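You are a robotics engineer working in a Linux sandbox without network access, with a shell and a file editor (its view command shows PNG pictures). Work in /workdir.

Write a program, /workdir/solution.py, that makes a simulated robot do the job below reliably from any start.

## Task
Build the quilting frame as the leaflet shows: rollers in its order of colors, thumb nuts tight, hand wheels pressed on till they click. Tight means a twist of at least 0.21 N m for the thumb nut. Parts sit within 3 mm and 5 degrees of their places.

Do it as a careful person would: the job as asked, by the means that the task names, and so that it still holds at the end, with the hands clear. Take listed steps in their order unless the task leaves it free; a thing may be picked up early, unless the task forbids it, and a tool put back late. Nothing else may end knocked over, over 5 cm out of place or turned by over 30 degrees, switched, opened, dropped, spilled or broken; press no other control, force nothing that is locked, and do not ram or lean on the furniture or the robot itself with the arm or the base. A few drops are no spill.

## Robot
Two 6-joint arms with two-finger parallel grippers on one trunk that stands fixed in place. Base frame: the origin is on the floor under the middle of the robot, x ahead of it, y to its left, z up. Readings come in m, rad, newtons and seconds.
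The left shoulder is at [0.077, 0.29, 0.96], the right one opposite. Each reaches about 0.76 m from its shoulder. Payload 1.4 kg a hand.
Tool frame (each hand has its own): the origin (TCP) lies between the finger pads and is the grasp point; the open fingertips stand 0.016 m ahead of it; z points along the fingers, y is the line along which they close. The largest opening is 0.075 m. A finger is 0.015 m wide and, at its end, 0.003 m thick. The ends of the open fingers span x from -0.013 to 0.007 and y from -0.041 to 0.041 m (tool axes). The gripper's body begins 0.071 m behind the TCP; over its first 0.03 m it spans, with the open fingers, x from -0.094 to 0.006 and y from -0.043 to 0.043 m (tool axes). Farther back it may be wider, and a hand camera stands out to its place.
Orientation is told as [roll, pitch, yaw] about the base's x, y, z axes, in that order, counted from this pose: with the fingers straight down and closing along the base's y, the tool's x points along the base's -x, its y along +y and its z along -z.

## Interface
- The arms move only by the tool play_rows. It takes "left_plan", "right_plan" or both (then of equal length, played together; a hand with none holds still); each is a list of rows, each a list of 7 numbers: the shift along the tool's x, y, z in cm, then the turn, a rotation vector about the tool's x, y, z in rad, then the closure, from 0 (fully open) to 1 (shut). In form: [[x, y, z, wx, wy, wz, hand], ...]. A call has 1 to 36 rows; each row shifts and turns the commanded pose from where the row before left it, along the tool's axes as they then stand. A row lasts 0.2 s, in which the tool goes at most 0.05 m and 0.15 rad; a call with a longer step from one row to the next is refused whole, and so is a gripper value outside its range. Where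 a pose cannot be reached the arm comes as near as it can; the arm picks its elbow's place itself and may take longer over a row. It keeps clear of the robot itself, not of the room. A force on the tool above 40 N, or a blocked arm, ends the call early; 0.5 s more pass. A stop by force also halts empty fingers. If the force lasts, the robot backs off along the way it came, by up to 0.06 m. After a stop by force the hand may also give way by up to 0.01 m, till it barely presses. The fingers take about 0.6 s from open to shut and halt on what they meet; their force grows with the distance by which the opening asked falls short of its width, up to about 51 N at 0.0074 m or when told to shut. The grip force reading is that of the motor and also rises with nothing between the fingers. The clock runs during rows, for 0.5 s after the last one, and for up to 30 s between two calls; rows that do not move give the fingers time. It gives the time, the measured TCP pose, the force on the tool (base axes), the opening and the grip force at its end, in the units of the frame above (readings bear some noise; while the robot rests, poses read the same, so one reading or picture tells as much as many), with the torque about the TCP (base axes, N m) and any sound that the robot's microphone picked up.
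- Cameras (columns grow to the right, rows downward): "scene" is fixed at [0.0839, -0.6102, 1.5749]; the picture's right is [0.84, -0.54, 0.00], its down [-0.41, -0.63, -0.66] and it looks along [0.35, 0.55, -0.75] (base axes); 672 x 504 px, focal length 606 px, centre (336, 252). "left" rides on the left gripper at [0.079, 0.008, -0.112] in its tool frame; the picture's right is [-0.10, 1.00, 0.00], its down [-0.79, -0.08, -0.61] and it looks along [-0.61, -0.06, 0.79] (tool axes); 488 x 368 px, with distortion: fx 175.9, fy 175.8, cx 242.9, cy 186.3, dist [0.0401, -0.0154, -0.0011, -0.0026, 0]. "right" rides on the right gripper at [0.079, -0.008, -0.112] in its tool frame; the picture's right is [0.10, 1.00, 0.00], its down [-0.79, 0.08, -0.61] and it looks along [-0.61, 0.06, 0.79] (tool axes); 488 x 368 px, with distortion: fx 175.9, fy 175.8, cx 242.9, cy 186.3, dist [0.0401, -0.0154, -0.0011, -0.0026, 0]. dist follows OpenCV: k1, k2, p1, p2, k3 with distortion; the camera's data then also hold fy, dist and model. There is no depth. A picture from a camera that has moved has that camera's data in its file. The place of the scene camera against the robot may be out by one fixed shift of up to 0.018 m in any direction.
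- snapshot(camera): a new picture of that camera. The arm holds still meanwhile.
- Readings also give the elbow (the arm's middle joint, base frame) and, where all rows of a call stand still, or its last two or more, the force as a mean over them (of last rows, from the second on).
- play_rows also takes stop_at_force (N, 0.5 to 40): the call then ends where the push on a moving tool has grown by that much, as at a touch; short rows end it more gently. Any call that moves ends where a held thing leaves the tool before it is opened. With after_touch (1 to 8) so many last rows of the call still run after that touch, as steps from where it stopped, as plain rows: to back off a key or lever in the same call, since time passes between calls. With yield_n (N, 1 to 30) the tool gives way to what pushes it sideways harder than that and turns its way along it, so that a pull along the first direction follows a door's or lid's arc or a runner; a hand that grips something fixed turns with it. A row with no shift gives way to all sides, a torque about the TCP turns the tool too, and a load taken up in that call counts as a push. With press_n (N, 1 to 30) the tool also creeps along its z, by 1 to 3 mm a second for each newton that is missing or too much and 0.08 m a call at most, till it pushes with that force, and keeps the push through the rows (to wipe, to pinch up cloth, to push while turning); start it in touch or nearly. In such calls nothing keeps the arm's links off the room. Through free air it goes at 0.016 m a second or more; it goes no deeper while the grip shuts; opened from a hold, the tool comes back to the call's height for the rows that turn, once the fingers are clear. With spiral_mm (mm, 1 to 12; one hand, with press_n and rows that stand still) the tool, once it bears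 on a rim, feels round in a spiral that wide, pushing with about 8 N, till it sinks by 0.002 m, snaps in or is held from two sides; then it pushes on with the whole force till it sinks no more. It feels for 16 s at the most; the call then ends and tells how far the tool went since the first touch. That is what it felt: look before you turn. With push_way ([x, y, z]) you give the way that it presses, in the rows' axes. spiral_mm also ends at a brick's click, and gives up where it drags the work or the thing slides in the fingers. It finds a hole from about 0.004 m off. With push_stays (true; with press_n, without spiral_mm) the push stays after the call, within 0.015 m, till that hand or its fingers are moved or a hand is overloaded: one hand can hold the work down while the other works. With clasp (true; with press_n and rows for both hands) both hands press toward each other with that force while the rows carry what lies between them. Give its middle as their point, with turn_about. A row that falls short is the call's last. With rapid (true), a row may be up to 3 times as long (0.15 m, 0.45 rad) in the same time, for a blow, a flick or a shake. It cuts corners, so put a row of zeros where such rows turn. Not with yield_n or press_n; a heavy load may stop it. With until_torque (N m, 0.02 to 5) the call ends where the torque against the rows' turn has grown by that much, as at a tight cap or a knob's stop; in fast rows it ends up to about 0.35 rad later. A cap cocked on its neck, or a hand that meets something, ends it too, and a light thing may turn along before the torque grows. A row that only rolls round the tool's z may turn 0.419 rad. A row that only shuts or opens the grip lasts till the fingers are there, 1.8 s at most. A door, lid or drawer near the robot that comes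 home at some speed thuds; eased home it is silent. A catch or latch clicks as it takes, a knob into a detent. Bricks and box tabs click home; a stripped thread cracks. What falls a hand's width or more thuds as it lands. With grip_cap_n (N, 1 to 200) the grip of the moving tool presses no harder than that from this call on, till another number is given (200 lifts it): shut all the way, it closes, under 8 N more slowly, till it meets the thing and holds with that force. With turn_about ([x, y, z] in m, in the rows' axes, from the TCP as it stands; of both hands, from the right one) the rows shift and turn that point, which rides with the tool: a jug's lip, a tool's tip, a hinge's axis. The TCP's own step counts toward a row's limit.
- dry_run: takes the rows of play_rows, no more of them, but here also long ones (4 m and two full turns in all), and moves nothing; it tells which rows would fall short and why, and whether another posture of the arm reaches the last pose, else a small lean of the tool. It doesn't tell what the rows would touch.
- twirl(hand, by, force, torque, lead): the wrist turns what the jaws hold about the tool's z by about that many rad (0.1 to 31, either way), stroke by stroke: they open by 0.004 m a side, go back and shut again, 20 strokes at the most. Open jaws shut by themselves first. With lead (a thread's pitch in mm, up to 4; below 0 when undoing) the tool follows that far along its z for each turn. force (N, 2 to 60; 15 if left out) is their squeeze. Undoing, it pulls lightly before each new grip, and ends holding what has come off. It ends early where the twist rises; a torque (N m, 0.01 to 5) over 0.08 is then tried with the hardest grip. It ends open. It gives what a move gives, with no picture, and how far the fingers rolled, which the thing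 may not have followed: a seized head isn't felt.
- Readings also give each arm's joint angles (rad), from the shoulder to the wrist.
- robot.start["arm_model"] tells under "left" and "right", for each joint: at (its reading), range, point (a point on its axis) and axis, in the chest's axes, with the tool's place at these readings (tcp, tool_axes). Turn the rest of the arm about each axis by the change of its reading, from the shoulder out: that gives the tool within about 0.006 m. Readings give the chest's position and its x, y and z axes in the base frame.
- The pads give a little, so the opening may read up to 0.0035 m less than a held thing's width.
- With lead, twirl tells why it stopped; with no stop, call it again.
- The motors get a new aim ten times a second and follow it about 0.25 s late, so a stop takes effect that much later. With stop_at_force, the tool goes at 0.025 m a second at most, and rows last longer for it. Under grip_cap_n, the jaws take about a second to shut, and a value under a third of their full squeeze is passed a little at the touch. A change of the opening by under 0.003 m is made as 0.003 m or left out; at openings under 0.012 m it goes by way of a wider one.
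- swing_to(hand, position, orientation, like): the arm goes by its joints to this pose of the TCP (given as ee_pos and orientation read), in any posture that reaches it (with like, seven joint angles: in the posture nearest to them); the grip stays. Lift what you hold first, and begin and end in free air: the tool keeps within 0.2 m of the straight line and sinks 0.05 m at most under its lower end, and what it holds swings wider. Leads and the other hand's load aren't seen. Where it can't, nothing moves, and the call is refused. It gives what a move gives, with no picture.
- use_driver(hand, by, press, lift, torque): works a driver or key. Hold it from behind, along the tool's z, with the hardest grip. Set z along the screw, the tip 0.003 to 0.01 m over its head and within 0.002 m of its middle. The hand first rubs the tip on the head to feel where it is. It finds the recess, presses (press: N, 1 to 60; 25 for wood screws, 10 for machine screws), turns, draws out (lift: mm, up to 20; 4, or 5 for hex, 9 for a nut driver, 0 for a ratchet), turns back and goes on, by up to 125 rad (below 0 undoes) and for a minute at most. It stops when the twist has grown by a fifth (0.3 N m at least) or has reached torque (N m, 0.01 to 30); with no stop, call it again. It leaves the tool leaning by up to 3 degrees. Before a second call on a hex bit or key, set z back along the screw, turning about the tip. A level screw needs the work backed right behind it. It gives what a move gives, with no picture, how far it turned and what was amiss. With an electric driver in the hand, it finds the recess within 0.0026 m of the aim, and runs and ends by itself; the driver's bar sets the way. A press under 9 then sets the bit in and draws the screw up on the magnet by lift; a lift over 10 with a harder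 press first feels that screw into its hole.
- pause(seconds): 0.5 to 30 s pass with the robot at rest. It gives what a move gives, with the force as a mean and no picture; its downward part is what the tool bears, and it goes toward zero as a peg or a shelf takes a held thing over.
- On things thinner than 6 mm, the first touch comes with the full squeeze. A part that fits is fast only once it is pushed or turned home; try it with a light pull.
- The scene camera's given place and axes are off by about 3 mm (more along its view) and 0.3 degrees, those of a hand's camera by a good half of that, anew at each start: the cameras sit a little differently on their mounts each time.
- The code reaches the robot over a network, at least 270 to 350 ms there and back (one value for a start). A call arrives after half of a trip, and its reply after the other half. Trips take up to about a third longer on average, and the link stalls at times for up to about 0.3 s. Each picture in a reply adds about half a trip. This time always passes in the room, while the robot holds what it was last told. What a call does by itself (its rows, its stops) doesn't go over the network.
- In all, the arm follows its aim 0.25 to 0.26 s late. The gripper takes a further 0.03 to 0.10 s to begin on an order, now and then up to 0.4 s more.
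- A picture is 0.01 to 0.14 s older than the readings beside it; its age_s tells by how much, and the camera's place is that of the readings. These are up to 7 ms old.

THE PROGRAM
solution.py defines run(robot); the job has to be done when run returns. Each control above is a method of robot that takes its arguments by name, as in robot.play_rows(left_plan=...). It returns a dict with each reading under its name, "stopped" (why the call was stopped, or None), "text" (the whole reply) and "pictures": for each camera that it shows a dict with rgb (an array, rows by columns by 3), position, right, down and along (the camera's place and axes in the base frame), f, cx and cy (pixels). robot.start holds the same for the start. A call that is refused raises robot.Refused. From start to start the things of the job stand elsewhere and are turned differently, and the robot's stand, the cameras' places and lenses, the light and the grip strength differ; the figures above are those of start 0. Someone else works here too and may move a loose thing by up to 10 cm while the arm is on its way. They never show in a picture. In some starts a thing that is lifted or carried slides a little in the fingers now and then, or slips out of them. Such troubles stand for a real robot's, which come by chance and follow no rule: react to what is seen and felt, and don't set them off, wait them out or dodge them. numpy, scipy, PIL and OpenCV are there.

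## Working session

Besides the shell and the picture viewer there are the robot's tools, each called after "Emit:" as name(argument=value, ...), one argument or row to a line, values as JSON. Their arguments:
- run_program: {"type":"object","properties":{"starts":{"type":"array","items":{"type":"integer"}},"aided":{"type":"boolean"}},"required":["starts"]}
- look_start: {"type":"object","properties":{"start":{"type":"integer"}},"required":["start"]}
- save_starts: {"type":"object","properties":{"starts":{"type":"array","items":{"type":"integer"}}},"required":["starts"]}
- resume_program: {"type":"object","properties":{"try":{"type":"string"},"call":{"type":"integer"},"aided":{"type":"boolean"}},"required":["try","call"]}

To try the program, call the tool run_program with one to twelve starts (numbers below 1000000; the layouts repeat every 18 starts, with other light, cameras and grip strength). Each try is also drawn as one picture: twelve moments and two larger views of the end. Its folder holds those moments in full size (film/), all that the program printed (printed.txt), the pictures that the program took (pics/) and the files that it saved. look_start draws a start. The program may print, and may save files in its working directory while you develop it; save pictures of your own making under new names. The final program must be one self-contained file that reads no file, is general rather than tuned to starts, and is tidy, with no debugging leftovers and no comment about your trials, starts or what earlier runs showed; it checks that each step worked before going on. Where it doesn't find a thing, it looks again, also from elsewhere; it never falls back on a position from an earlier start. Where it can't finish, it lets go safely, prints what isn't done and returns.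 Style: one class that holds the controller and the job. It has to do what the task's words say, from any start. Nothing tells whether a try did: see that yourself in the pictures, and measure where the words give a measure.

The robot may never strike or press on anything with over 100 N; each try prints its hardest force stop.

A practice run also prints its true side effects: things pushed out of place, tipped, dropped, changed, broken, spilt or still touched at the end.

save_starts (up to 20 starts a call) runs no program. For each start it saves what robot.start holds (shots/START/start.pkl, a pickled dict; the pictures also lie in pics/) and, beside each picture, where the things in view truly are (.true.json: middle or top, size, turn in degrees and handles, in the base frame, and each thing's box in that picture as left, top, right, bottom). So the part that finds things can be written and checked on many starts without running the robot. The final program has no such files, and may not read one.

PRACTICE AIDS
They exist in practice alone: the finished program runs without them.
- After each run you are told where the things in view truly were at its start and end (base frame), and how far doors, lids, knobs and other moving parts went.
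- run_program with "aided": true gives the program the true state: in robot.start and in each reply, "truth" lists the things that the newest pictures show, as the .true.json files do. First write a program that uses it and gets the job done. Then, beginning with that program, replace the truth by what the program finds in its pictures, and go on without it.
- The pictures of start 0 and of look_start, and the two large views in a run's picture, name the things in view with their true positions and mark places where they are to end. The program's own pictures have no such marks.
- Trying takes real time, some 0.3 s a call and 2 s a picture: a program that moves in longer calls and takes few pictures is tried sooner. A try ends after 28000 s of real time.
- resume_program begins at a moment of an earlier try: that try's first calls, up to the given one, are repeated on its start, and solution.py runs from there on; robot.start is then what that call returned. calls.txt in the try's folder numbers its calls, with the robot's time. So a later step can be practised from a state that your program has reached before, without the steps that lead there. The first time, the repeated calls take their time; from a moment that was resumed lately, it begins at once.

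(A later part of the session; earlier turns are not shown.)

```bash
cd /workdir && cat src/j_fit.py
```

```text
    # ------------------------------------------------------------ fitting parts

    def fetch(self, fitting):
        """Takes the handiest part for the fitting, by way of the table if no grasp serves both there and here."""
        for _ in range(3):
            base, things = self.pose(self.base), self.loose(fitting.kind)
            things = [thing for thing in things if thing.parent is self.base] or things
            goal, rise = base @ fitting.goal, base[:3, :3] @ fitting.rise
            if not things:
                raise Trouble(f"no {fitting.kind} is to be found")
            plans = [self.plan_carry(t.kind, self.pose(t), goal, rise, self.obstacles([t]), self.arms.values())
                     for t in things]
            plan, thing = max(zip(plans, things), key=lambda pair: pair[0].merit)
            if plan.merit < 0.3:
                place, merit = self.plan_stopover(thing, goal, rise)
                if merit > max(plan.merit, 0.15):
                    plan = self.plan_carry(thing.kind, self.pose(thing), place, HOVER * UP, self.obstacles([thing]),
                                           self.arms.values())
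                    self.take(thing, plan)
                    self.set_down(plan.arm, place @ plan.goal)
                    continue
            if plan.merit > 0.15:
                self.take(thing, plan)
                return plan
        raise Trouble(f"the {fitting.kind} lies where no hand can take it")

    def out_of_seat(self, thing, fitting, pose):
        """How far the farther end of a part stands back from this pose on its way in."""
        ends = np.outer((-1, 1), (SIZES[thing.kind] * 0.8 * (SIZES[thing.kind] > 0.05), 0, 0))
        actual = inv(self.pose(self.base)) @ self.pose(thing)
        return np.max((apply(actual, ends) - apply(pose, ends)) @ fitting.way)

    def check_frame(self, view):
        """Makes sure that the picture shows the frame where it is believed to be."""
        for sigma in (spread(8, 3), None):
            parts = [part for part in self.frame_parts() if not part.lost]
            if sum((part.match - 0.3) * part.shown for part in parts) > -6:
                return
            if sigma is not None:
                self.loosen(self.base, sigma * RESTING)
                self.study(view)
        self.base.lost = True
        raise Trouble("the frame is no longer in its place")

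    def feel_in(self, arm, way):
        """Lets the held part feel its way onto a stud or a journal whose tip it bears on."""
        push = self.reading(arm)[:3, :3].T @ -way
        self.note(self.robot.play_rows(**{arm.name + "_plan": [[0] * 6 + [1]] * 3}, press_n=4, spiral_mm=6,
                                       push_way=push.tolist()))
        arm.command, arm.trips, arm.bias = self.reading(arm), 0, np.zeros(6)
        self.look_at_held(arm)

    def insert(self, arm, fitting, twin):
        """Leads the held part along its steps; where it catches, feels for the way in or aims a little differently."""
        thing, miss = arm.held, np.eye(4)

        def target(pose):
            return self.tool_for(arm, self.pose(self.base) @ miss @ pose @ twin)

        self.travel(arm, target(fitting.approach[0]))
        for _ in range(5):
            self.check_frame(self.look_at_held(arm, 1.5))
            way = self.pose(self.base)[:3, :3] @ fitting.way
            arm.way_out = way * (fitting.entry + 0.035)
            for pose in fitting.approach[1:]:
                self.step(arm, target(pose))
            self.look_at_held(arm, 0.3)
            for i, pose in enumerate(fitting.steps):
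                self.step(arm, target(pose))
                if i in (4, len(fitting.steps) - 1):
                    self.look_at_held(arm, 0.5)
                if self.out_of_seat(thing, fitting, pose @ twin) > 0.0055:
                    break
            else:
                return
            print(f"The {thing.kind} catches on its way in.")
            if thing.kind in ROUND:
                self.feel_in(arm, way)
                if self.out_of_seat(thing, fitting, fitting.steps[-1] @ twin) < 0.0055:
                    return
            self.glide(arm, target(fitting.approach[0]), pace=0.008, still=2)
            miss = shift(*np.cross(fitting.way, self.rng.normal(0, 1.2 * MM, 3)))
        raise Trouble(f"the {thing.kind} does not go in")

    def put(self, fitting):
        """Fetches a part, puts it in its place and checks that it sits there."""
        plan = self.fetch(fitting)
        arm, thing = plan.arm, plan.arm.held
        if fitting.kind == "wheel":
            self.press_wheel(arm, fitting, plan.goal)
        else:
            self.insert(arm, fitting, plan.goal)
        rest = (fitting.goal if fitting.kind == "nut" else fitting.seat) @ plan.goal
        self.release(arm, self.base, self.pose(self.base) @ rest)
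        thing.seat, thing.left, fitting.thing = fitting.seat, THREAD, thing
        self.confirm(arm, fitting, rest)

    def confirm(self, arm, fitting, rest):
        """Makes sure that the part sits where it was let go, by a second look from elsewhere if the first leaves doubt."""
        thing = fitting.thing
        for attempt in range(3):
            self.attach(thing, self.base, spread(1.5, 1.5), self.pose(self.base) @ rest)
            self.study(self.view_of(self.pose(thing)[:3, 3], distance=0.22) if attempt else self.snap(arm))
            out = self.out_of_seat(thing, fitting, rest)
            self.seated = out, thing.match, thing.shown  # DEV
            if thing.match > 0.22 and out < 0.003:
                self.attach(thing, self.base, spread(0.6, 0.3) * RESTING, self.pose(self.base) @ rest)
                return
        thing.seat, thing.lost, fitting.thing = None, thing.match <= 0.22, None
        raise Trouble(f"the {thing.kind} does not sit in its place")

    # ------------------------------------------------------------ thumb nuts

    def plan_strokes(self, seat, bodies=None):
        """The arm and grasp that turn a nut best, and the angles at which a stroke begins and ends."""
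        plans = []
        for arm in self.arms.values():
            merits = self.rate(arm, "nut", seat, LOW_HOVER * UP, TURNING_GAP, bodies)
            for merit, grasp, cost in zip(merits, GRASPS["nut"].poses, GRASPS["nut"].cost):
                length, first = longest_run(merit > 0.55)
                plans.append(Bag(arm=arm, grasp=grasp, merit=min(length / 18, 1) * (1 - 2 * cost), end=first * 10 * DEG,
                                 begin=(first + length - 1) * 10 * DEG))
        return max(plans, key=lambda plan: plan.merit)

    def swing(self, nut, plan, first, last, drag=(0, 0, 0), **options):
        """Turns the hand about the nut from one angle to another, and meanwhile shifts it by the drag."""
        count = int(abs(last - first) / 0.13) + 1
        axis = self.pose(self.base) @ shift(*nut.T[:3, 3])
        tools = between(axis, shift(*drag) @ axis, count) @ turn(Z, np.linspace(first, last, count + 1)[1:]) @ plan.grasp
        self.play([(plan.arm, self.angles_for(plan.arm, tools) + plan.arm.bias)], still=1, **options)

    def stroke(self, nut, plan, drag):
        """Grips the nut, turns it as far as the hand or the nut will go and lets go; gives the angle and if it stalled."""
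        arm = plan.arm
        self.set_jaws([(arm, 0)])
        if not self.grips(arm, nut):
            raise Trouble("the fingers miss a nut")
        held = inv(self.pose(arm.tool)) @ self.pose(nut)
        ahead = nut.left - (plan.begin - plan.end) / (2 * np.pi) * PITCH
        self.swing(nut, plan, plan.begin, plan.end, drag - MM * UP, pace=0.04 if ahead > 0.4 * PITCH else 0.01,
                   until_torque=1.7 * TIGHT)
        stalled = "torque" in (self.reply["stopped"] or "")
        moved = gap(self.pose(arm.tool) @ held, self.pose(nut))  # DEV
        turned = (0.5 - heading(inv(self.pose(nut)) @ self.pose(arm.tool) @ held)) % (2 * np.pi) - 0.5
        nut.left -= turned / (2 * np.pi) * PITCH
        nut.T[2, 3] = nut.seat[2, 3] + max(nut.left, 0)
        self.loosen(self.base, spread(2, 0.7) * RESTING)
        self.say("  stroke turned %.2f left %.2f" % (turned, nut.left * 1e3), stalled, self.reply[arm.name + "_wrist_torque"], "drag", drag * 1e3, "moved", moved[:3] * 1e3)  # DEV
        self.set_jaws([(arm, GRASPS["nut"].width + 2 * TURNING_GAP)])
        return turned, stalled

    def tighten(self, nut):
        """Runs the nut down its thread till it twice withstands well over the twist that is asked.

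        The loose frame creeps under the strokes, so each is aimed afresh and draws it back toward where it stood.
        """
        plan = self.plan_strokes(self.pose(self.base) @ nut.seat, self.obstacles([nut]))
        if plan.begin - plan.end < 35 * DEG:
            raise Trouble("no hand has room to turn a nut")
        plan.start = turn(Z, plan.begin - heading(nut.T))
        arm, stalls, nut.left = plan.arm, 0, max(nut.left, 0)
        self.park(self.other(arm))
        self.reach_for(nut, plan, LOW_HOVER)
        anchor, pull = self.pose(nut)[:3, 3], np.zeros(3)
        while nut.left > -THREAD:
            crept = (self.pose(nut)[:3, 3] - anchor) * (1, 1, 0)
            pull = np.clip(pull - 0.25 * crept, -0.003, 0.003)
            turned, stalled = self.stroke(nut, plan, np.clip(pull - 0.5 * crept, -0.005, 0.005))
            stalls = stalls + 1 if stalled and turned < 0.7 else int(stalled)
            if stalls == 2:
                break
            self.swing(nut, plan, plan.begin - turned, plan.begin)
            self.check_frame(self.look(arm))
            self.step(arm, self.pose(nut) @ plan.start @ plan.grasp)
        self.withdraw([arm])
        self.check_frame(self.look(arm))
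        if stalls < 2 or nut.left > 2 * PITCH:
            raise Trouble("a nut does not go down its thread")

    # ------------------------------------------------------------ hand wheels

    def back_frame(self, arm, x):
        """Sets the shut fingers against the left side of the frame, across from a wheel; gives where they touch."""
        face = shift(x, STUD_Y + 0.01, CHEEK_TOP + RAIL_HEIGHT / 2) @ turn(X, -90 * DEG)
        poses = (face @ TWINS["wheel"] @ BACKING.poses[:, None]).reshape(-1, 4, 4)
        base = self.pose(self.base)
        merit = self.judge(arm, base @ shift(0, 0.008, 0) @ poses, base[:3, :3] @ RIGHT * -0.03, 0, self.obstacles())
        if merit.max() < 0.15:
            return None
        pose = poses[merit.argmax()]
        self.travel(arm, base @ shift(0, 0.03, 0) @ pose, 0)
        arm.way_out = base[:3, :3] @ RIGHT * -0.03
        for out in (0.012, 0.003):
            self.check_frame(self.look(arm))
            self.step(arm, self.pose(self.base) @ shift(0, out, 0) @ pose)
        return pose

    def press_wheel(self, arm, fitting, twin):
        """Presses the held wheel on, harder and harder, while the other hand pushes back as hard."""
        helper, wheel = self.other(arm), arm.held
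        self.travel(arm, self.tool_for(arm, self.pose(self.base) @ fitting.approach[0] @ twin))
        backing = self.back_frame(helper, fitting.seat[0, 3])
        self.insert(arm, fitting, twin)
        self.heard = ""
        for force in (8, 15, 21, 27, 32, 36, 40, 43, 46, 49, 52):
            base = self.pose(self.base)
            push = -force * base[:3, :3] @ fitting.way
            goal = self.tool_for(arm, base @ fitting.seat @ twin)
            courses = [(arm, [self.angles_for(arm, goal) + self.strain(arm, self.pose(wheel)[:3, 3], push)])]
            if backing is not None:
                tip = apply(self.pose(helper.tool), (0, 0, FINGERTIP))
                courses.append((helper, [self.angles_for(helper, base @ backing) + self.strain(helper, tip, -push)]))
            going = self.play(courses, pace=0.003, still=2)
            self.say("press", force, "out %.1f" % (1e3 * self.out_of_seat(wheel, fitting, fitting.seat @ twin)), self.reply["right_ft_force"], self.reply["left_ft_force"], (gap(self.pose(arm.tool), goal) * U).round(1), backing is not None and (gap(self.pose(helper.tool), base @ backing) * U).round(1))  # DEV
            clicked = "snap" in self.heard or "click" in self.heard
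            if clicked or not going or norm(gap(self.pose(arm.tool), goal)[:3]) > 0.02:
                break
        self.relax([arm, helper])
        self.loosen(self.base, spread(2, 0.7) * RESTING)
        self.withdraw([helper])
        self.look_at_held(arm)
        if not clicked:
            raise Trouble("the wheel does not click")

    # ------------------------------------------------------------ the whole job

    def lose(self, arm):
        """Takes note that what the hand held has fallen."""
        self.attach(arm.held, None, SLACK)
        arm.held.lost, arm.held = True, None

    def free_hands(self):
        """Gets both hands out of the work and empty; what they still hold goes back on the table."""
        for arm in self.arms.values():
            if arm.held and not self.grips(arm, arm.held):
                self.lose(arm)
            if not arm.held and arm.closure == 1 and arm.opening > 0.005:
                self.relax([arm])
                self.set_jaws([(arm, arm.opening + 2 * RELEASE_GAP)])
            self.withdraw([arm])
        for arm in self.arms.values():
            if arm.held:
                self.park(self.other(arm))
                self.put_aside(arm)

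    def put_aside(self, arm):
        thing, bodies = arm.held, self.obstacles()
        poses = np.concatenate([T @ TWINS[thing.kind] for T in self.free_places(thing)])
        merit = self.judge(arm, self.tool_for(arm, poses), HOVER * UP, arm.opening + 2 * RELEASE_GAP, bodies)
        self.set_down(arm, poses[np.argmax(merit - 0.3 * norm(poses[:, :3, 3] - self.pose(thing)[:3, 3]))])

    def find_again(self, thing):
        """Looks for a lost thing, first round the place where it was last and then all over the table."""
        views, last = [], self.pose(thing)[:3, 3]
        for wide in (last[2] < TABLE - 0.01, True, True):
            if wide:
                fresh = self.sweep(self.rng.uniform(-0.5, 0.5, 6))
            else:
                fresh = [self.view_of(np.r_[last[:2], TABLE], yaw) for yaw in (-0.5, 0.5)]
                for arm in self.arms.values():
                    self.park(arm)
                fresh.append(self.snap())
            views += [self.study(view) for view in fresh]
            self.find([thing], views, RESTS[thing.kind])
            if thing.lost:
                self.search_for(thing.kind, views)
            if not thing.lost:
                return

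    def recover(self):
        self.free_hands()
        for thing in self.things:
            if thing.lost and thing.kind in PARTS:
                self.find_again(thing)

    def persist(self, action, *arguments, tries=7):
        """Does a step; after a mishap it puts things in order and tries again."""
        for attempt in range(tries):
            try:
                if attempt:
                    self.recover()
                return action(*arguments)
            except Trouble as trouble:
                print(f"Mishap: {trouble}.")
                if attempt == tries - 1:
                    raise

    def arrange(self, stage):
        """Slides the frame to where the stage is easy; the last stage is done at its first place if may be."""
        self.slide_frame(self.best_stand(stage, self.home if stage is self.stages[-1] else self.pose(self.base)))

    def install(self, fitting):
        if fitting.thing is None:
            self.put(fitting)
        if fitting.kind == "nut":
            self.tighten(fitting.thing)
        fitting.done = True

    def clear_hands(self):
        self.free_hands()
        for arm in self.arms.values():
            self.park(arm)

    def assemble(self):
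        if not self.stages:
            self.survey()
        for stage in self.stages:
            if stage is not self.stages[0] and not any(fitting.done for fitting in stage):
                self.persist(self.arrange, stage)
            for fitting in stage:
                if not fitting.done:
                    self.persist(self.install, fitting)

    def build(self):
        """Does the job, leaves the hands clear whatever comes of it, and tells what is not done."""
        for part in (self.assemble, self.clear_hands):
            try:
                if part == self.assemble or self.table:
                    part()
            except (Trouble, self.robot.Refused) as trouble:
                print(f"Giving up: {trouble}.")
        missing = [fitting.kind for stage in self.stages for fitting in stage if not fitting.done]
        if self.stages and not missing:
            print("The quilting frame is built.")
        else:
            print(f"Not done: {', '.join(missing) or 'all of the frame'}.")
```

```bash
cd /workdir && cat src/f_motion.py src/g_finding.py
```

```text
    # ------------------------------------------------------------ moving the arms

    def set_angles(self, arm, reading):
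        angles = posture(arm.foot, reading)
        arm.play = np.clip(arm.play - (angles - arm.angles), -BACKLASH, BACKLASH)
        arm.angles = angles

    def note(self, reply):
        """Takes in the readings of a reply; after a stop or a pose out of reach, the command is near the reading."""
        self.reply, self.heard = reply, self.heard + str(reply.get("heard", ""))
        for arm in self.arms.values():
            reading = self.reading(arm)
            self.set_angles(arm, reading)
            arm.opening = reply[arm.name + "_opening"]
            if reply["stopped"] or any(key.startswith(arm.name + " hand out of reach") for key in reply):
                arm.command, arm.trips = reading, 0

    def angles_for(self, arm, T):
        """What the joints must read for the tool to truly stand at these poses."""
        true = posture(arm.root.T, T @ inv(arm.tool.T))
        return true - self.bend(arm, true)

    def play(self, courses, pace=0.04, still=0, **options):
        """Runs arms together through equally many postures; a course is (arm, postures) or has closures too."""
        ways = [[arm.command, *links(arm.foot, np.asarray(postures))[-1]] for arm, postures, *_ in courses]
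        limits = (pace, (0.42 if options.get("rapid") else 0.14) * min(1, pace / 0.02))
        sizes = [[norm(gap(B, A).reshape(2, 3)) / limits for A, B in zip(way, way[1:])] for way in ways]
        counts = np.ceil(np.max(sizes, (0, 2))).clip(1).astype(int)
        plans = {}
        for (arm, postures, *closures), way in zip(courses, ways):
            closures = closures[0] if closures else [arm.closure] * len(postures)
            poses = np.concatenate([[way[0]]] + [between(A, B, n) for A, B, n in zip(way, way[1:], counts)])
            steps = inv(poses[:-1]) @ poses[1:]
            turns = Rotation.from_matrix(steps[:, :3, :3]).as_rotvec()
            rows = np.c_[100 * steps[:, :3, 3], turns, np.repeat(closures, counts)].tolist()
            arm.command, arm.closure = way[-1], float(closures[-1])
            plans[arm.name + "_plan"] = rows + [[0.0] * 6 + [arm.closure]] * still
        for first in range(0, counts.sum() + still, 36):
            self.note(self.robot.play_rows(**{key: rows[first:first + 36] for key, rows in plans.items()}, **options))
            if self.reply["stopped"]:
                return False
        return True

    def steer(self, arm, T, pace=0.002, **options):
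        """One slow step to the pose, commanded ahead by what the joints' friction holds back.

        The sticky wrist joints are left alone where they are nearly right; the others make up for them.
        """
        start, point = arm.angles, self.reading(arm)[:3, 3]
        need = self.angles_for(arm, T) - start
        moves = np.array([levers(arm.foot, start, point, way) for way in np.eye(3)])
        idle = need[3:] * (np.abs(need[3:]) < 0.006)
        need += np.r_[np.linalg.solve(moves[:, :3], moves[:, 3:] @ idle), -idle]
        share = np.clip(np.abs(need) / 0.004, 0, 1)
        lead = np.clip(posture(arm.foot, arm.command) - start - arm.bias, -FRICTION, FRICTION)
        lead += share * (np.sign(need) * FRICTION - lead)
        done = self.play([(arm, [start + need + lead + arm.bias])], pace=pace, still=2, **options)
        arm.bias = np.clip(arm.bias + 0.1 * done * share * (start + need - arm.angles), -0.02, 0.02)
        return done

    def straight(self, moves, pace):
        """The courses that take each arm's tool along a straight line to its pose."""
        count = int(max(norm(gap(T, self.pose(arm.tool))[:3]) for arm, T in moves) / pace) + 1
        return [(arm, self.angles_for(arm, between(self.pose(arm.tool), T, count)).clip(JOINT_LOW, JOINT_HIGH) + arm.bias)
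                for arm, T in moves]

    def glide(self, arm, T, pace=0.02, still=0):
        if not self.play(self.straight([(arm, T)], pace), 1.2 * pace, still):
            raise Trouble(f"the {arm.name} hand was stopped: {self.reply['stopped']}")

    def strain(self, arm, point, force, torque=0):
        """How far the joints must be commanded ahead for the hand to exert a force at a point, and a torque."""
        return levers(arm.root.T, arm.angles + self.bend(arm, arm.angles), point, force, torque) / STIFFNESS

    def relax(self, arms):
        """Takes the strain off the arms: they are told to be where they are."""
        self.play([(arm, [arm.angles]) for arm in arms], pace=0.012, still=1)

    def set_jaws(self, openings, **options):
        """Opens or shuts each hand to its width and waits for the fingers."""
        self.play([(arm, [posture(arm.foot, arm.command)], [np.clip(1 - width / STROKE, 0, 1)])
                   for arm, width in openings], still=2, **options)

    def obstacles(self, without=(), arms=()):
        skipped = [*without, *(arm.held for arm in self.arms.values())]
        bodies = [(self.pose(t), SHAPES[t.kind]) for t in self.present() if not any(t is s for s in skipped)]
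        bodies += [(self.table.T, self.table.fence), (np.eye(4), TRUNK)]
        for arm in arms:
            joints = links(arm.root.T, arm.angles + arm.joints.T)
            bodies += [(joints[-1], PALM + LENS)] + [(joints[i], solids) for i, solids in LIMBS.items()]
        return bodies

    def other(self, arm):
        return self.arms[ARMS[arm.name == ARMS[0]]]

    def load(self, arm):
        """The surface of what the arm holds, in the tool's frame."""
        if arm.held is None:
            return np.zeros((0, 4))
        points = apply(arm.lens.T @ arm.held.T, SKINS[arm.held.kind])
        return np.c_[points, np.full(len(points), 0.008)]

    def route(self, arm, T, opening):
        """Postures from here to the pose: the plain swing of the joints, lifted and drawn in as far as needed."""
        start, end = arm.angles + self.bend(arm, arm.angles), posture(arm.root.T, T @ inv(arm.tool.T))
        plain = links(arm.root.T, np.linspace(start, end, 12))[-1]
        length = norm(np.diff(plain[:, :3, 3], axis=0)).sum() + 0.2 * np.abs(end - start).max()
        count = int(length / 0.03) + 2
        plain = links(arm.root.T, np.linspace(start, end, count))[-1]
        inward = unit((arm.root.T[:3, 3] - plain[:, :3, 3]) * (1, 1, 0))
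        ease = np.sin(np.linspace(0, np.pi, count))[:, None] ** 0.7
        bodies, load, best = self.obstacles(arms=[self.other(arm)]), self.load(arm), (-9, None)
        for level, drawn in ((0, 0), (0.15, 0), (0.19, 0), (0.19, 0.05), (0.23, 0.05), (0.23, 0.12), (0.28, 0.16)):
            middle = plain.copy()
            middle[:, 2, 3] = np.maximum(middle[:, 2, 3], TABLE + level)
            middle[:, :3, 3] += drawn * ease * inward
            rise, sink = (int(abs(middle[i, 2, 3] - plain[i, 2, 3]) / 0.03) + 1 for i in (0, -1))
            way = np.concatenate([[plain[0]], between(plain[0], middle[0], rise), middle[1:],
                                  between(middle[-1], plain[-1], sink)])
            way = posture(arm.root.T, way, min(start[2], end[2], -0.85)).clip(JOINT_LOW + 0.02, JOINT_HIGH - 0.02)
            way = way[np.r_[True, norm(np.diff(way, axis=0)) > 1e-4]]
            fine = (np.repeat(way, 2, 0)[1:] + np.repeat(way, 2, 0)[:-1]) / 2
            free = room(arm.root.T, fine, opening, bodies, load, extra=0.008)
            gone = np.r_[0, norm(np.diff(links(arm.root.T, fine)[-1][:, :3, 3], axis=0)).cumsum()] / 0.2
            wanted = np.minimum(np.minimum(free[0] + gone, free[-1] + gone[-1] - gone) - 0.05, 1)
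            merit = min(1, 1 + np.min((free - wanted) / wanted.clip(0.3)))
            best = max(best, (merit - 0.3 * level - 0.3 * drawn, way), key=lambda option: option[0])
            if merit == 1:
                break
        if best[0] < 0.3:
            raise Trouble(f"the {arm.name} arm finds no free way")
        return best[1] - self.bend(arm, best[1])

    def run_free(self, courses, pace):
        """Runs courses through free air; where the arms then come to rest tells what they are commanded to."""
        rests = []
        for arm, postures, *_ in courses:
            rests.append(arm.angles)
            for angles in postures:
                rests[-1] = np.clip(rests[-1], angles - FRICTION, angles + FRICTION)
        if not self.play(courses, pace, still=3):
            raise Trouble(f"an arm was stopped on its way: {self.reply['stopped']}")
        for (arm, *_), rest in zip(courses, rests):
            arm.trips, arm.bias, arm.way_out = arm.trips + 1, np.zeros(6), None
            drift = gap(self.reading(arm), links(arm.foot, rest)[-1])
            arm.command = nudge(arm.command, drift * (1 if norm(drift[:3]) > 0.008 else max(1 / arm.trips, 0.2)))

    def travel(self, arm, T, opening=None):
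        """Goes through free space to the pose, the fingers meanwhile taking the opening."""
        closure = arm.closure if opening is None else np.clip(1 - opening / STROKE, 0, 1)
        way = self.route(arm, T, max(arm.opening, opening or 0))
        self.run_free([(arm, way, [arm.closure] * (len(way) // 2) + [closure] * (len(way) - len(way) // 2))], 0.045)

    def withdraw(self, arms):
        """Draws the hands straight back out of the work, the way they came."""
        moves = [(arm, shift(*arm.way_out) @ self.pose(arm.tool)) for arm in arms if arm.way_out is not None]
        for _ in range(2):
            if any(norm(gap(T, self.pose(arm.tool))[:3]) > 0.009 for arm, T in moves):
                self.run_free(self.straight(moves, 0.015), 0.018)

    def park(self, arm):
        """Takes the hand out of the way, in front of its shoulder."""
        x, y, _ = apply(inv(self.table.T), arm.foot[:3, 3])
        T = self.table.T @ pointing((x + 0.22, y, 0.24), 0, 15 * DEG)
        if norm(gap(T, self.pose(arm.tool))[:3]) > 0.03:
            self.travel(arm, T)

    def snap(self, arm=None):
        """A picture from an arm's camera or the fixed one, with the robot's state when it was taken."""
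        name = arm.name if arm else "scene"
        view = make_view(self.robot.snapshot(camera=name)["pictures"][name])
        if arm:
            self.set_angles(arm, view.T @ inv(arm.mount))
        view.arm, view.camera = arm, arm.lens if arm else self.scene
        view.state = [(a.angles, a.play, a.opening) for a in self.arms.values()]
        view.T, view.shares = self.pose(view.camera), None
        return view

    @contextmanager
    def as_in(self, view):
        """For a while, the arms count as standing where they stood when the picture was taken."""
        def swap(states):
            before = [(arm.angles, arm.play, arm.opening) for arm in self.arms.values()]
            for arm, state in zip(self.arms.values(), states):
                arm.angles, arm.play, arm.opening = state
            return before

        now = swap(view.state)
        try:
            yield
        finally:
            swap(now)

    def study(self, view, least=0.35):
        with self.as_in(view):
            if view.arm:
                self.forget_slack(view.arm)
            self.absorb(view, view.camera, least)
        return view

    def look(self, arm=None):
        return self.study(self.snap(arm))

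    # ------------------------------------------------------------ finding things

    def prepare(self, view, things=True):
        """Notes for each pixel the height of the nearest known body, and which paint it shows."""
        with self.as_in(view):
            view.T = self.pose(view.camera)
            known = [(self.pose(t), SHAPES[t.kind]) for t in self.things if things and not t.lost]
            bodies = known + self.robot_bodies(view.camera)
        grid = np.stack(np.meshgrid(*(np.arange(1.5, n, 4) for n in view.size)), -1)
        ways = rays(view, grid.reshape(-1, 2))
        depth, body, _, _ = cast(view.T[:3, 3], ways, bodies)
        height = np.where(body >= len(known), 9, np.where(body < 0, 0, view.T[2, 3] + depth * ways[:, 2]))
        height = height.reshape(grid.shape[:2]).astype(np.float32)
        view.cover = cv2.dilate(cv2.resize(height, view.size.tolist(), interpolation=cv2.INTER_NEAREST), np.ones((3, 3)))
        if view.shares is None:
            view.shares = paint_shares(view)

    def find_table(self, views):
        """The table's frame lies on its top, square to the edge that faces the robot, and over the robot's middle."""
        xs, ys = np.arange(-0.1, 1, 0.004), np.arange(-1, 1, 0.004)
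        for view in views:
            self.prepare(view)
        share, _ = plan_view(views, PAINT["table"], [shift(0, 0, TABLE)], xs, ys)
        rows, columns = np.nonzero(cv2.morphologyEx(np.uint8(share > 0.5), cv2.MORPH_OPEN, np.ones((5, 5))))
        if len(rows) < 1500:
            raise Trouble("the table is not in view")
        edges = []
        for angle in np.arange(-75, 75, 0.5) * DEG:
            ahead, aside = turn(Z, -angle)[:2, :2] @ (xs[rows], ys[columns])
            near = np.percentile(ahead, 0.3)
            edges.append(((near > 0.15) * len(np.unique(np.rint(aside[ahead < near + 0.008] / 0.01))), angle, near))
        longest = max(edges)[0]
        angle, near = np.median([edge[1:] for edge in edges if edge[0] >= 0.95 * longest], 0)
        T = turn(Z, angle) @ shift(0, 0, TABLE)
        self.table = Bag(T=T, near=near, backdrop=[box((near, near + 0.5), both(1), (-0.03, 0), "table")],
                         fence=[box((-0.4, near), (0.44, 1), (-0.5, 0.32), "unknown")])

    def view_of(self, point, yaw=None, distance=0.3):
        """A picture of a place from above, by the free hand that gets there best; without a yaw, from any side."""
        yaw = self.rng.uniform(-1, 1) if yaw is None else yaw
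        offers = []
        for arm in self.arms.values():
            swing = np.arctan2(*(point - arm.foot[:3, 3])[1::-1])
            options = list(itertools.product(np.arange(-60, 61, 15) * DEG, np.arange(0, 50, 10) * DEG))
            poses = np.array([pointing(point, swing + a, tilt) @ shift(0.28 * distance - 0.079, 0, 0.112 - 0.96 * distance)
                              for a, tilt in options])
            angles = posture(arm.root.T, poses)
            free = room(arm.root.T, angles, STROKE, self.obstacles(), self.load(arm), extra=0.02)
            merit = np.minimum(np.minimum(comfort(angles), free), 1) - 0.2 * (arm.held is not None)
            offers += [(m - 0.3 * tilt - 0.2 * abs(a - yaw) - 0.3 * norm(point - arm.foot[:3, 3]), arm, T)
                       for m, (a, tilt), T in zip(merit, options, poses) if m > 0.5]
        if not offers:
            return self.snap()
        _, arm, T = max(offers, key=lambda offer: offer[0])
        self.park(self.other(arm))
        self.travel(arm, T, None if arm.held else STROKE)
        return self.snap(arm)

    def sweep(self, yaws):
        """Pictures all along the table."""
        views = [self.view_of(apply(self.table.T, (self.table.near + 0.19, y, 0)), yaw)
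                 for y, yaw in zip(np.linspace(-0.38, 0.42, len(yaws)), yaws)]
        return views + [self.snap()]

    def propose(self, kind, rest, views, count, area):
        """The likeliest poses of a thing that rests this way, by where its paints show in the plan view."""
        cell = 0.002 if SIZES[kind] < 0.05 else 0.003
        xs, ys = np.arange(self.table.near - 0.04, self.table.near + 0.5, cell), np.arange(-0.56, 0.66, cell)
        marks = []
        for solid in MARKS[kind]:
            corners = apply(rest, solid.corners)
            low, high = corners[:, 2].min(), corners[:, 2].max()
            planes = [self.table.T @ shift(0, 0, low + part * (high - low)) for part in (0.3, 0.8)]
            share, seen = plan_view(views, solid.paint, planes, xs, ys)
            marks.append((corners, np.where(seen > 0, share, 0.15).astype(np.float32)))
        round_ = SIZES[kind] < 0.05 and abs(rest[2, 2]) > 0.9
        span = (-9, 10) if kind == "leaflet" else (0, 1 if round_ else 360 if len(marks) > 1 or abs(rest[2, 2]) < 0.9 else 180)
        yaws = np.arange(*span, 3 if SIZES[kind] > 0.05 else 20) * DEG
        best, best_yaw = np.full((2, len(xs), len(ys)), -1.0)
        for yaw in yaws:
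            merit = np.mean([cv2.filter2D(share, -1, stencil(apply(turn(Z, yaw), corners), cell))
                             for corners, share in marks], 0)
            best_yaw[merit > best], best = yaw, np.maximum(best, merit)
        grid, poses = np.stack(np.meshgrid(xs, ys, indexing="ij"), -1), []
        if area:
            within = inv(area[0]) @ self.table.T
            best[np.any(np.abs(grid @ within[:2, :2].T + within[:2, 3]) > area[1], -1)] = -1
        while len(poses) < count and best.max() > (0.35 * poses[0][0] if poses else 0.05):
            at = np.unravel_index(best.argmax(), best.shape)
            poses.append((best[at], self.table.T @ shift(*grid[at], 0) @ turn(Z, best_yaw[at]) @ rest))
            along, across = np.moveaxis((grid - grid[at]) @ turn(Z, best_yaw[at])[:2, :2], -1, 0)
            best[(np.abs(along) < 0.012 + 0.7 * SIZES[kind]) & (np.abs(across) < 0.02)] = -1
        return poses

    def richest(self, views, things):
        """The pictures, those first that show most of the things."""
        def shown(view):
            with self.as_in(view):
                return self.edges_in(view, view.camera, things).weight.sum()
        return sorted(views, key=shown, reverse=True)

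    def try_place(self, thing, T, views):
        """Fits the thing near a pose in the pictures that show it best; gives the match, and changes nothing."""
        before = self.remember()
        self.attach(thing, None, ROUGH[thing.kind] * RESTING, T)
        trial = Bag(good=0, shown=0, ends=0)
        for view in self.richest(views, [thing])[:3]:
            with self.as_in(view):
                self.fit(view, view.camera, [thing], 0.35)
            trial.good += thing.match * thing.shown
            trial.shown += thing.shown
            trial.ends += thing.ends
        trial.T, trial.match = thing.T, trial.good / (trial.shown + 8)
        self.restore(*before)
        return trial

    def find(self, things, views, rests, area=None, hints=()):
        """Looks for lost things of one kind in the pictures; a roller lies the way round that its ends fit better."""
        kind = things[0].kind
        for view in views:
            self.prepare(view)
        offers, taken = [], [self.pose(thing) for thing in self.all_of(kind) if not thing.lost]
        proposals = [pair for rest in rests for pair in self.propose(kind, rest, views, len(things) + 1, area)]
        for merit, T in proposals + [(0.2, T) for T in hints]:
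            twins = [T, T @ turn(Z, np.pi)] if kind in COLORS else [T]
            trials = sorted((self.try_place(things[0], twin, views) for twin in twins), key=lambda trial: -trial.ends)
            trials[0].merit = trials[0].match + 0.5 * merit
            offers.append(trials[0])
        offers.sort(key=lambda offer: -offer.merit)
        self.offers = offers  # DEV
        for offer in offers:
            lost = [thing for thing in things if thing.lost]
            apart = all(norm(apply(inv(T), offer.T[:3, 3]) / (SIZES[kind], 0.015, 1)) > 1 for T in taken)
            if lost and apart and offer.match > 0.38 and offer.merit > 0.58:
                self.attach(lost[0], None, 0.4 * ROUGH[kind] * RESTING, offer.T)
                lost[0].lost = False
                taken.append(offer.T)

    def find_cradle(self, cradle, views):
        """The cradle lies under the rollers."""
        rollers = [thing for thing in self.things if thing.kind in COLORS and not thing.lost]
        trials = [self.try_place(cradle, roller.T @ shift(0, y, -CRADLE_AXIS), views)
                  for roller in rollers[:1] for y in SLOTS]
        best = max(trials, key=lambda trial: trial.match, default=None)
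        if best and best.match > 0.35:
            self.attach(cradle, None, spread(1.5, 1) * RESTING, best.T)
            cradle.lost = False

    def calibrate(self, views):
        """Learns the errors of arms and cameras afresh from the things found so far."""
        poses, cov = self.untaught
        self.restore(poses, np.pad(cov, (0, len(self.cov) - len(cov))))
        for k in (X, Y):
            together = [node.at.start + k for node in [self.scene] + [arm.root for arm in self.arms.values()]]
            self.cov[np.ix_(together, together)] += 0.008 ** 2
        found = [thing for thing in self.things if not thing.lost]
        for thing in found:
            self.loosen(thing, spread(1.5, 0.5) * RESTING)
        for view in self.richest(views, found):
            self.study(view, least=0.55)
```

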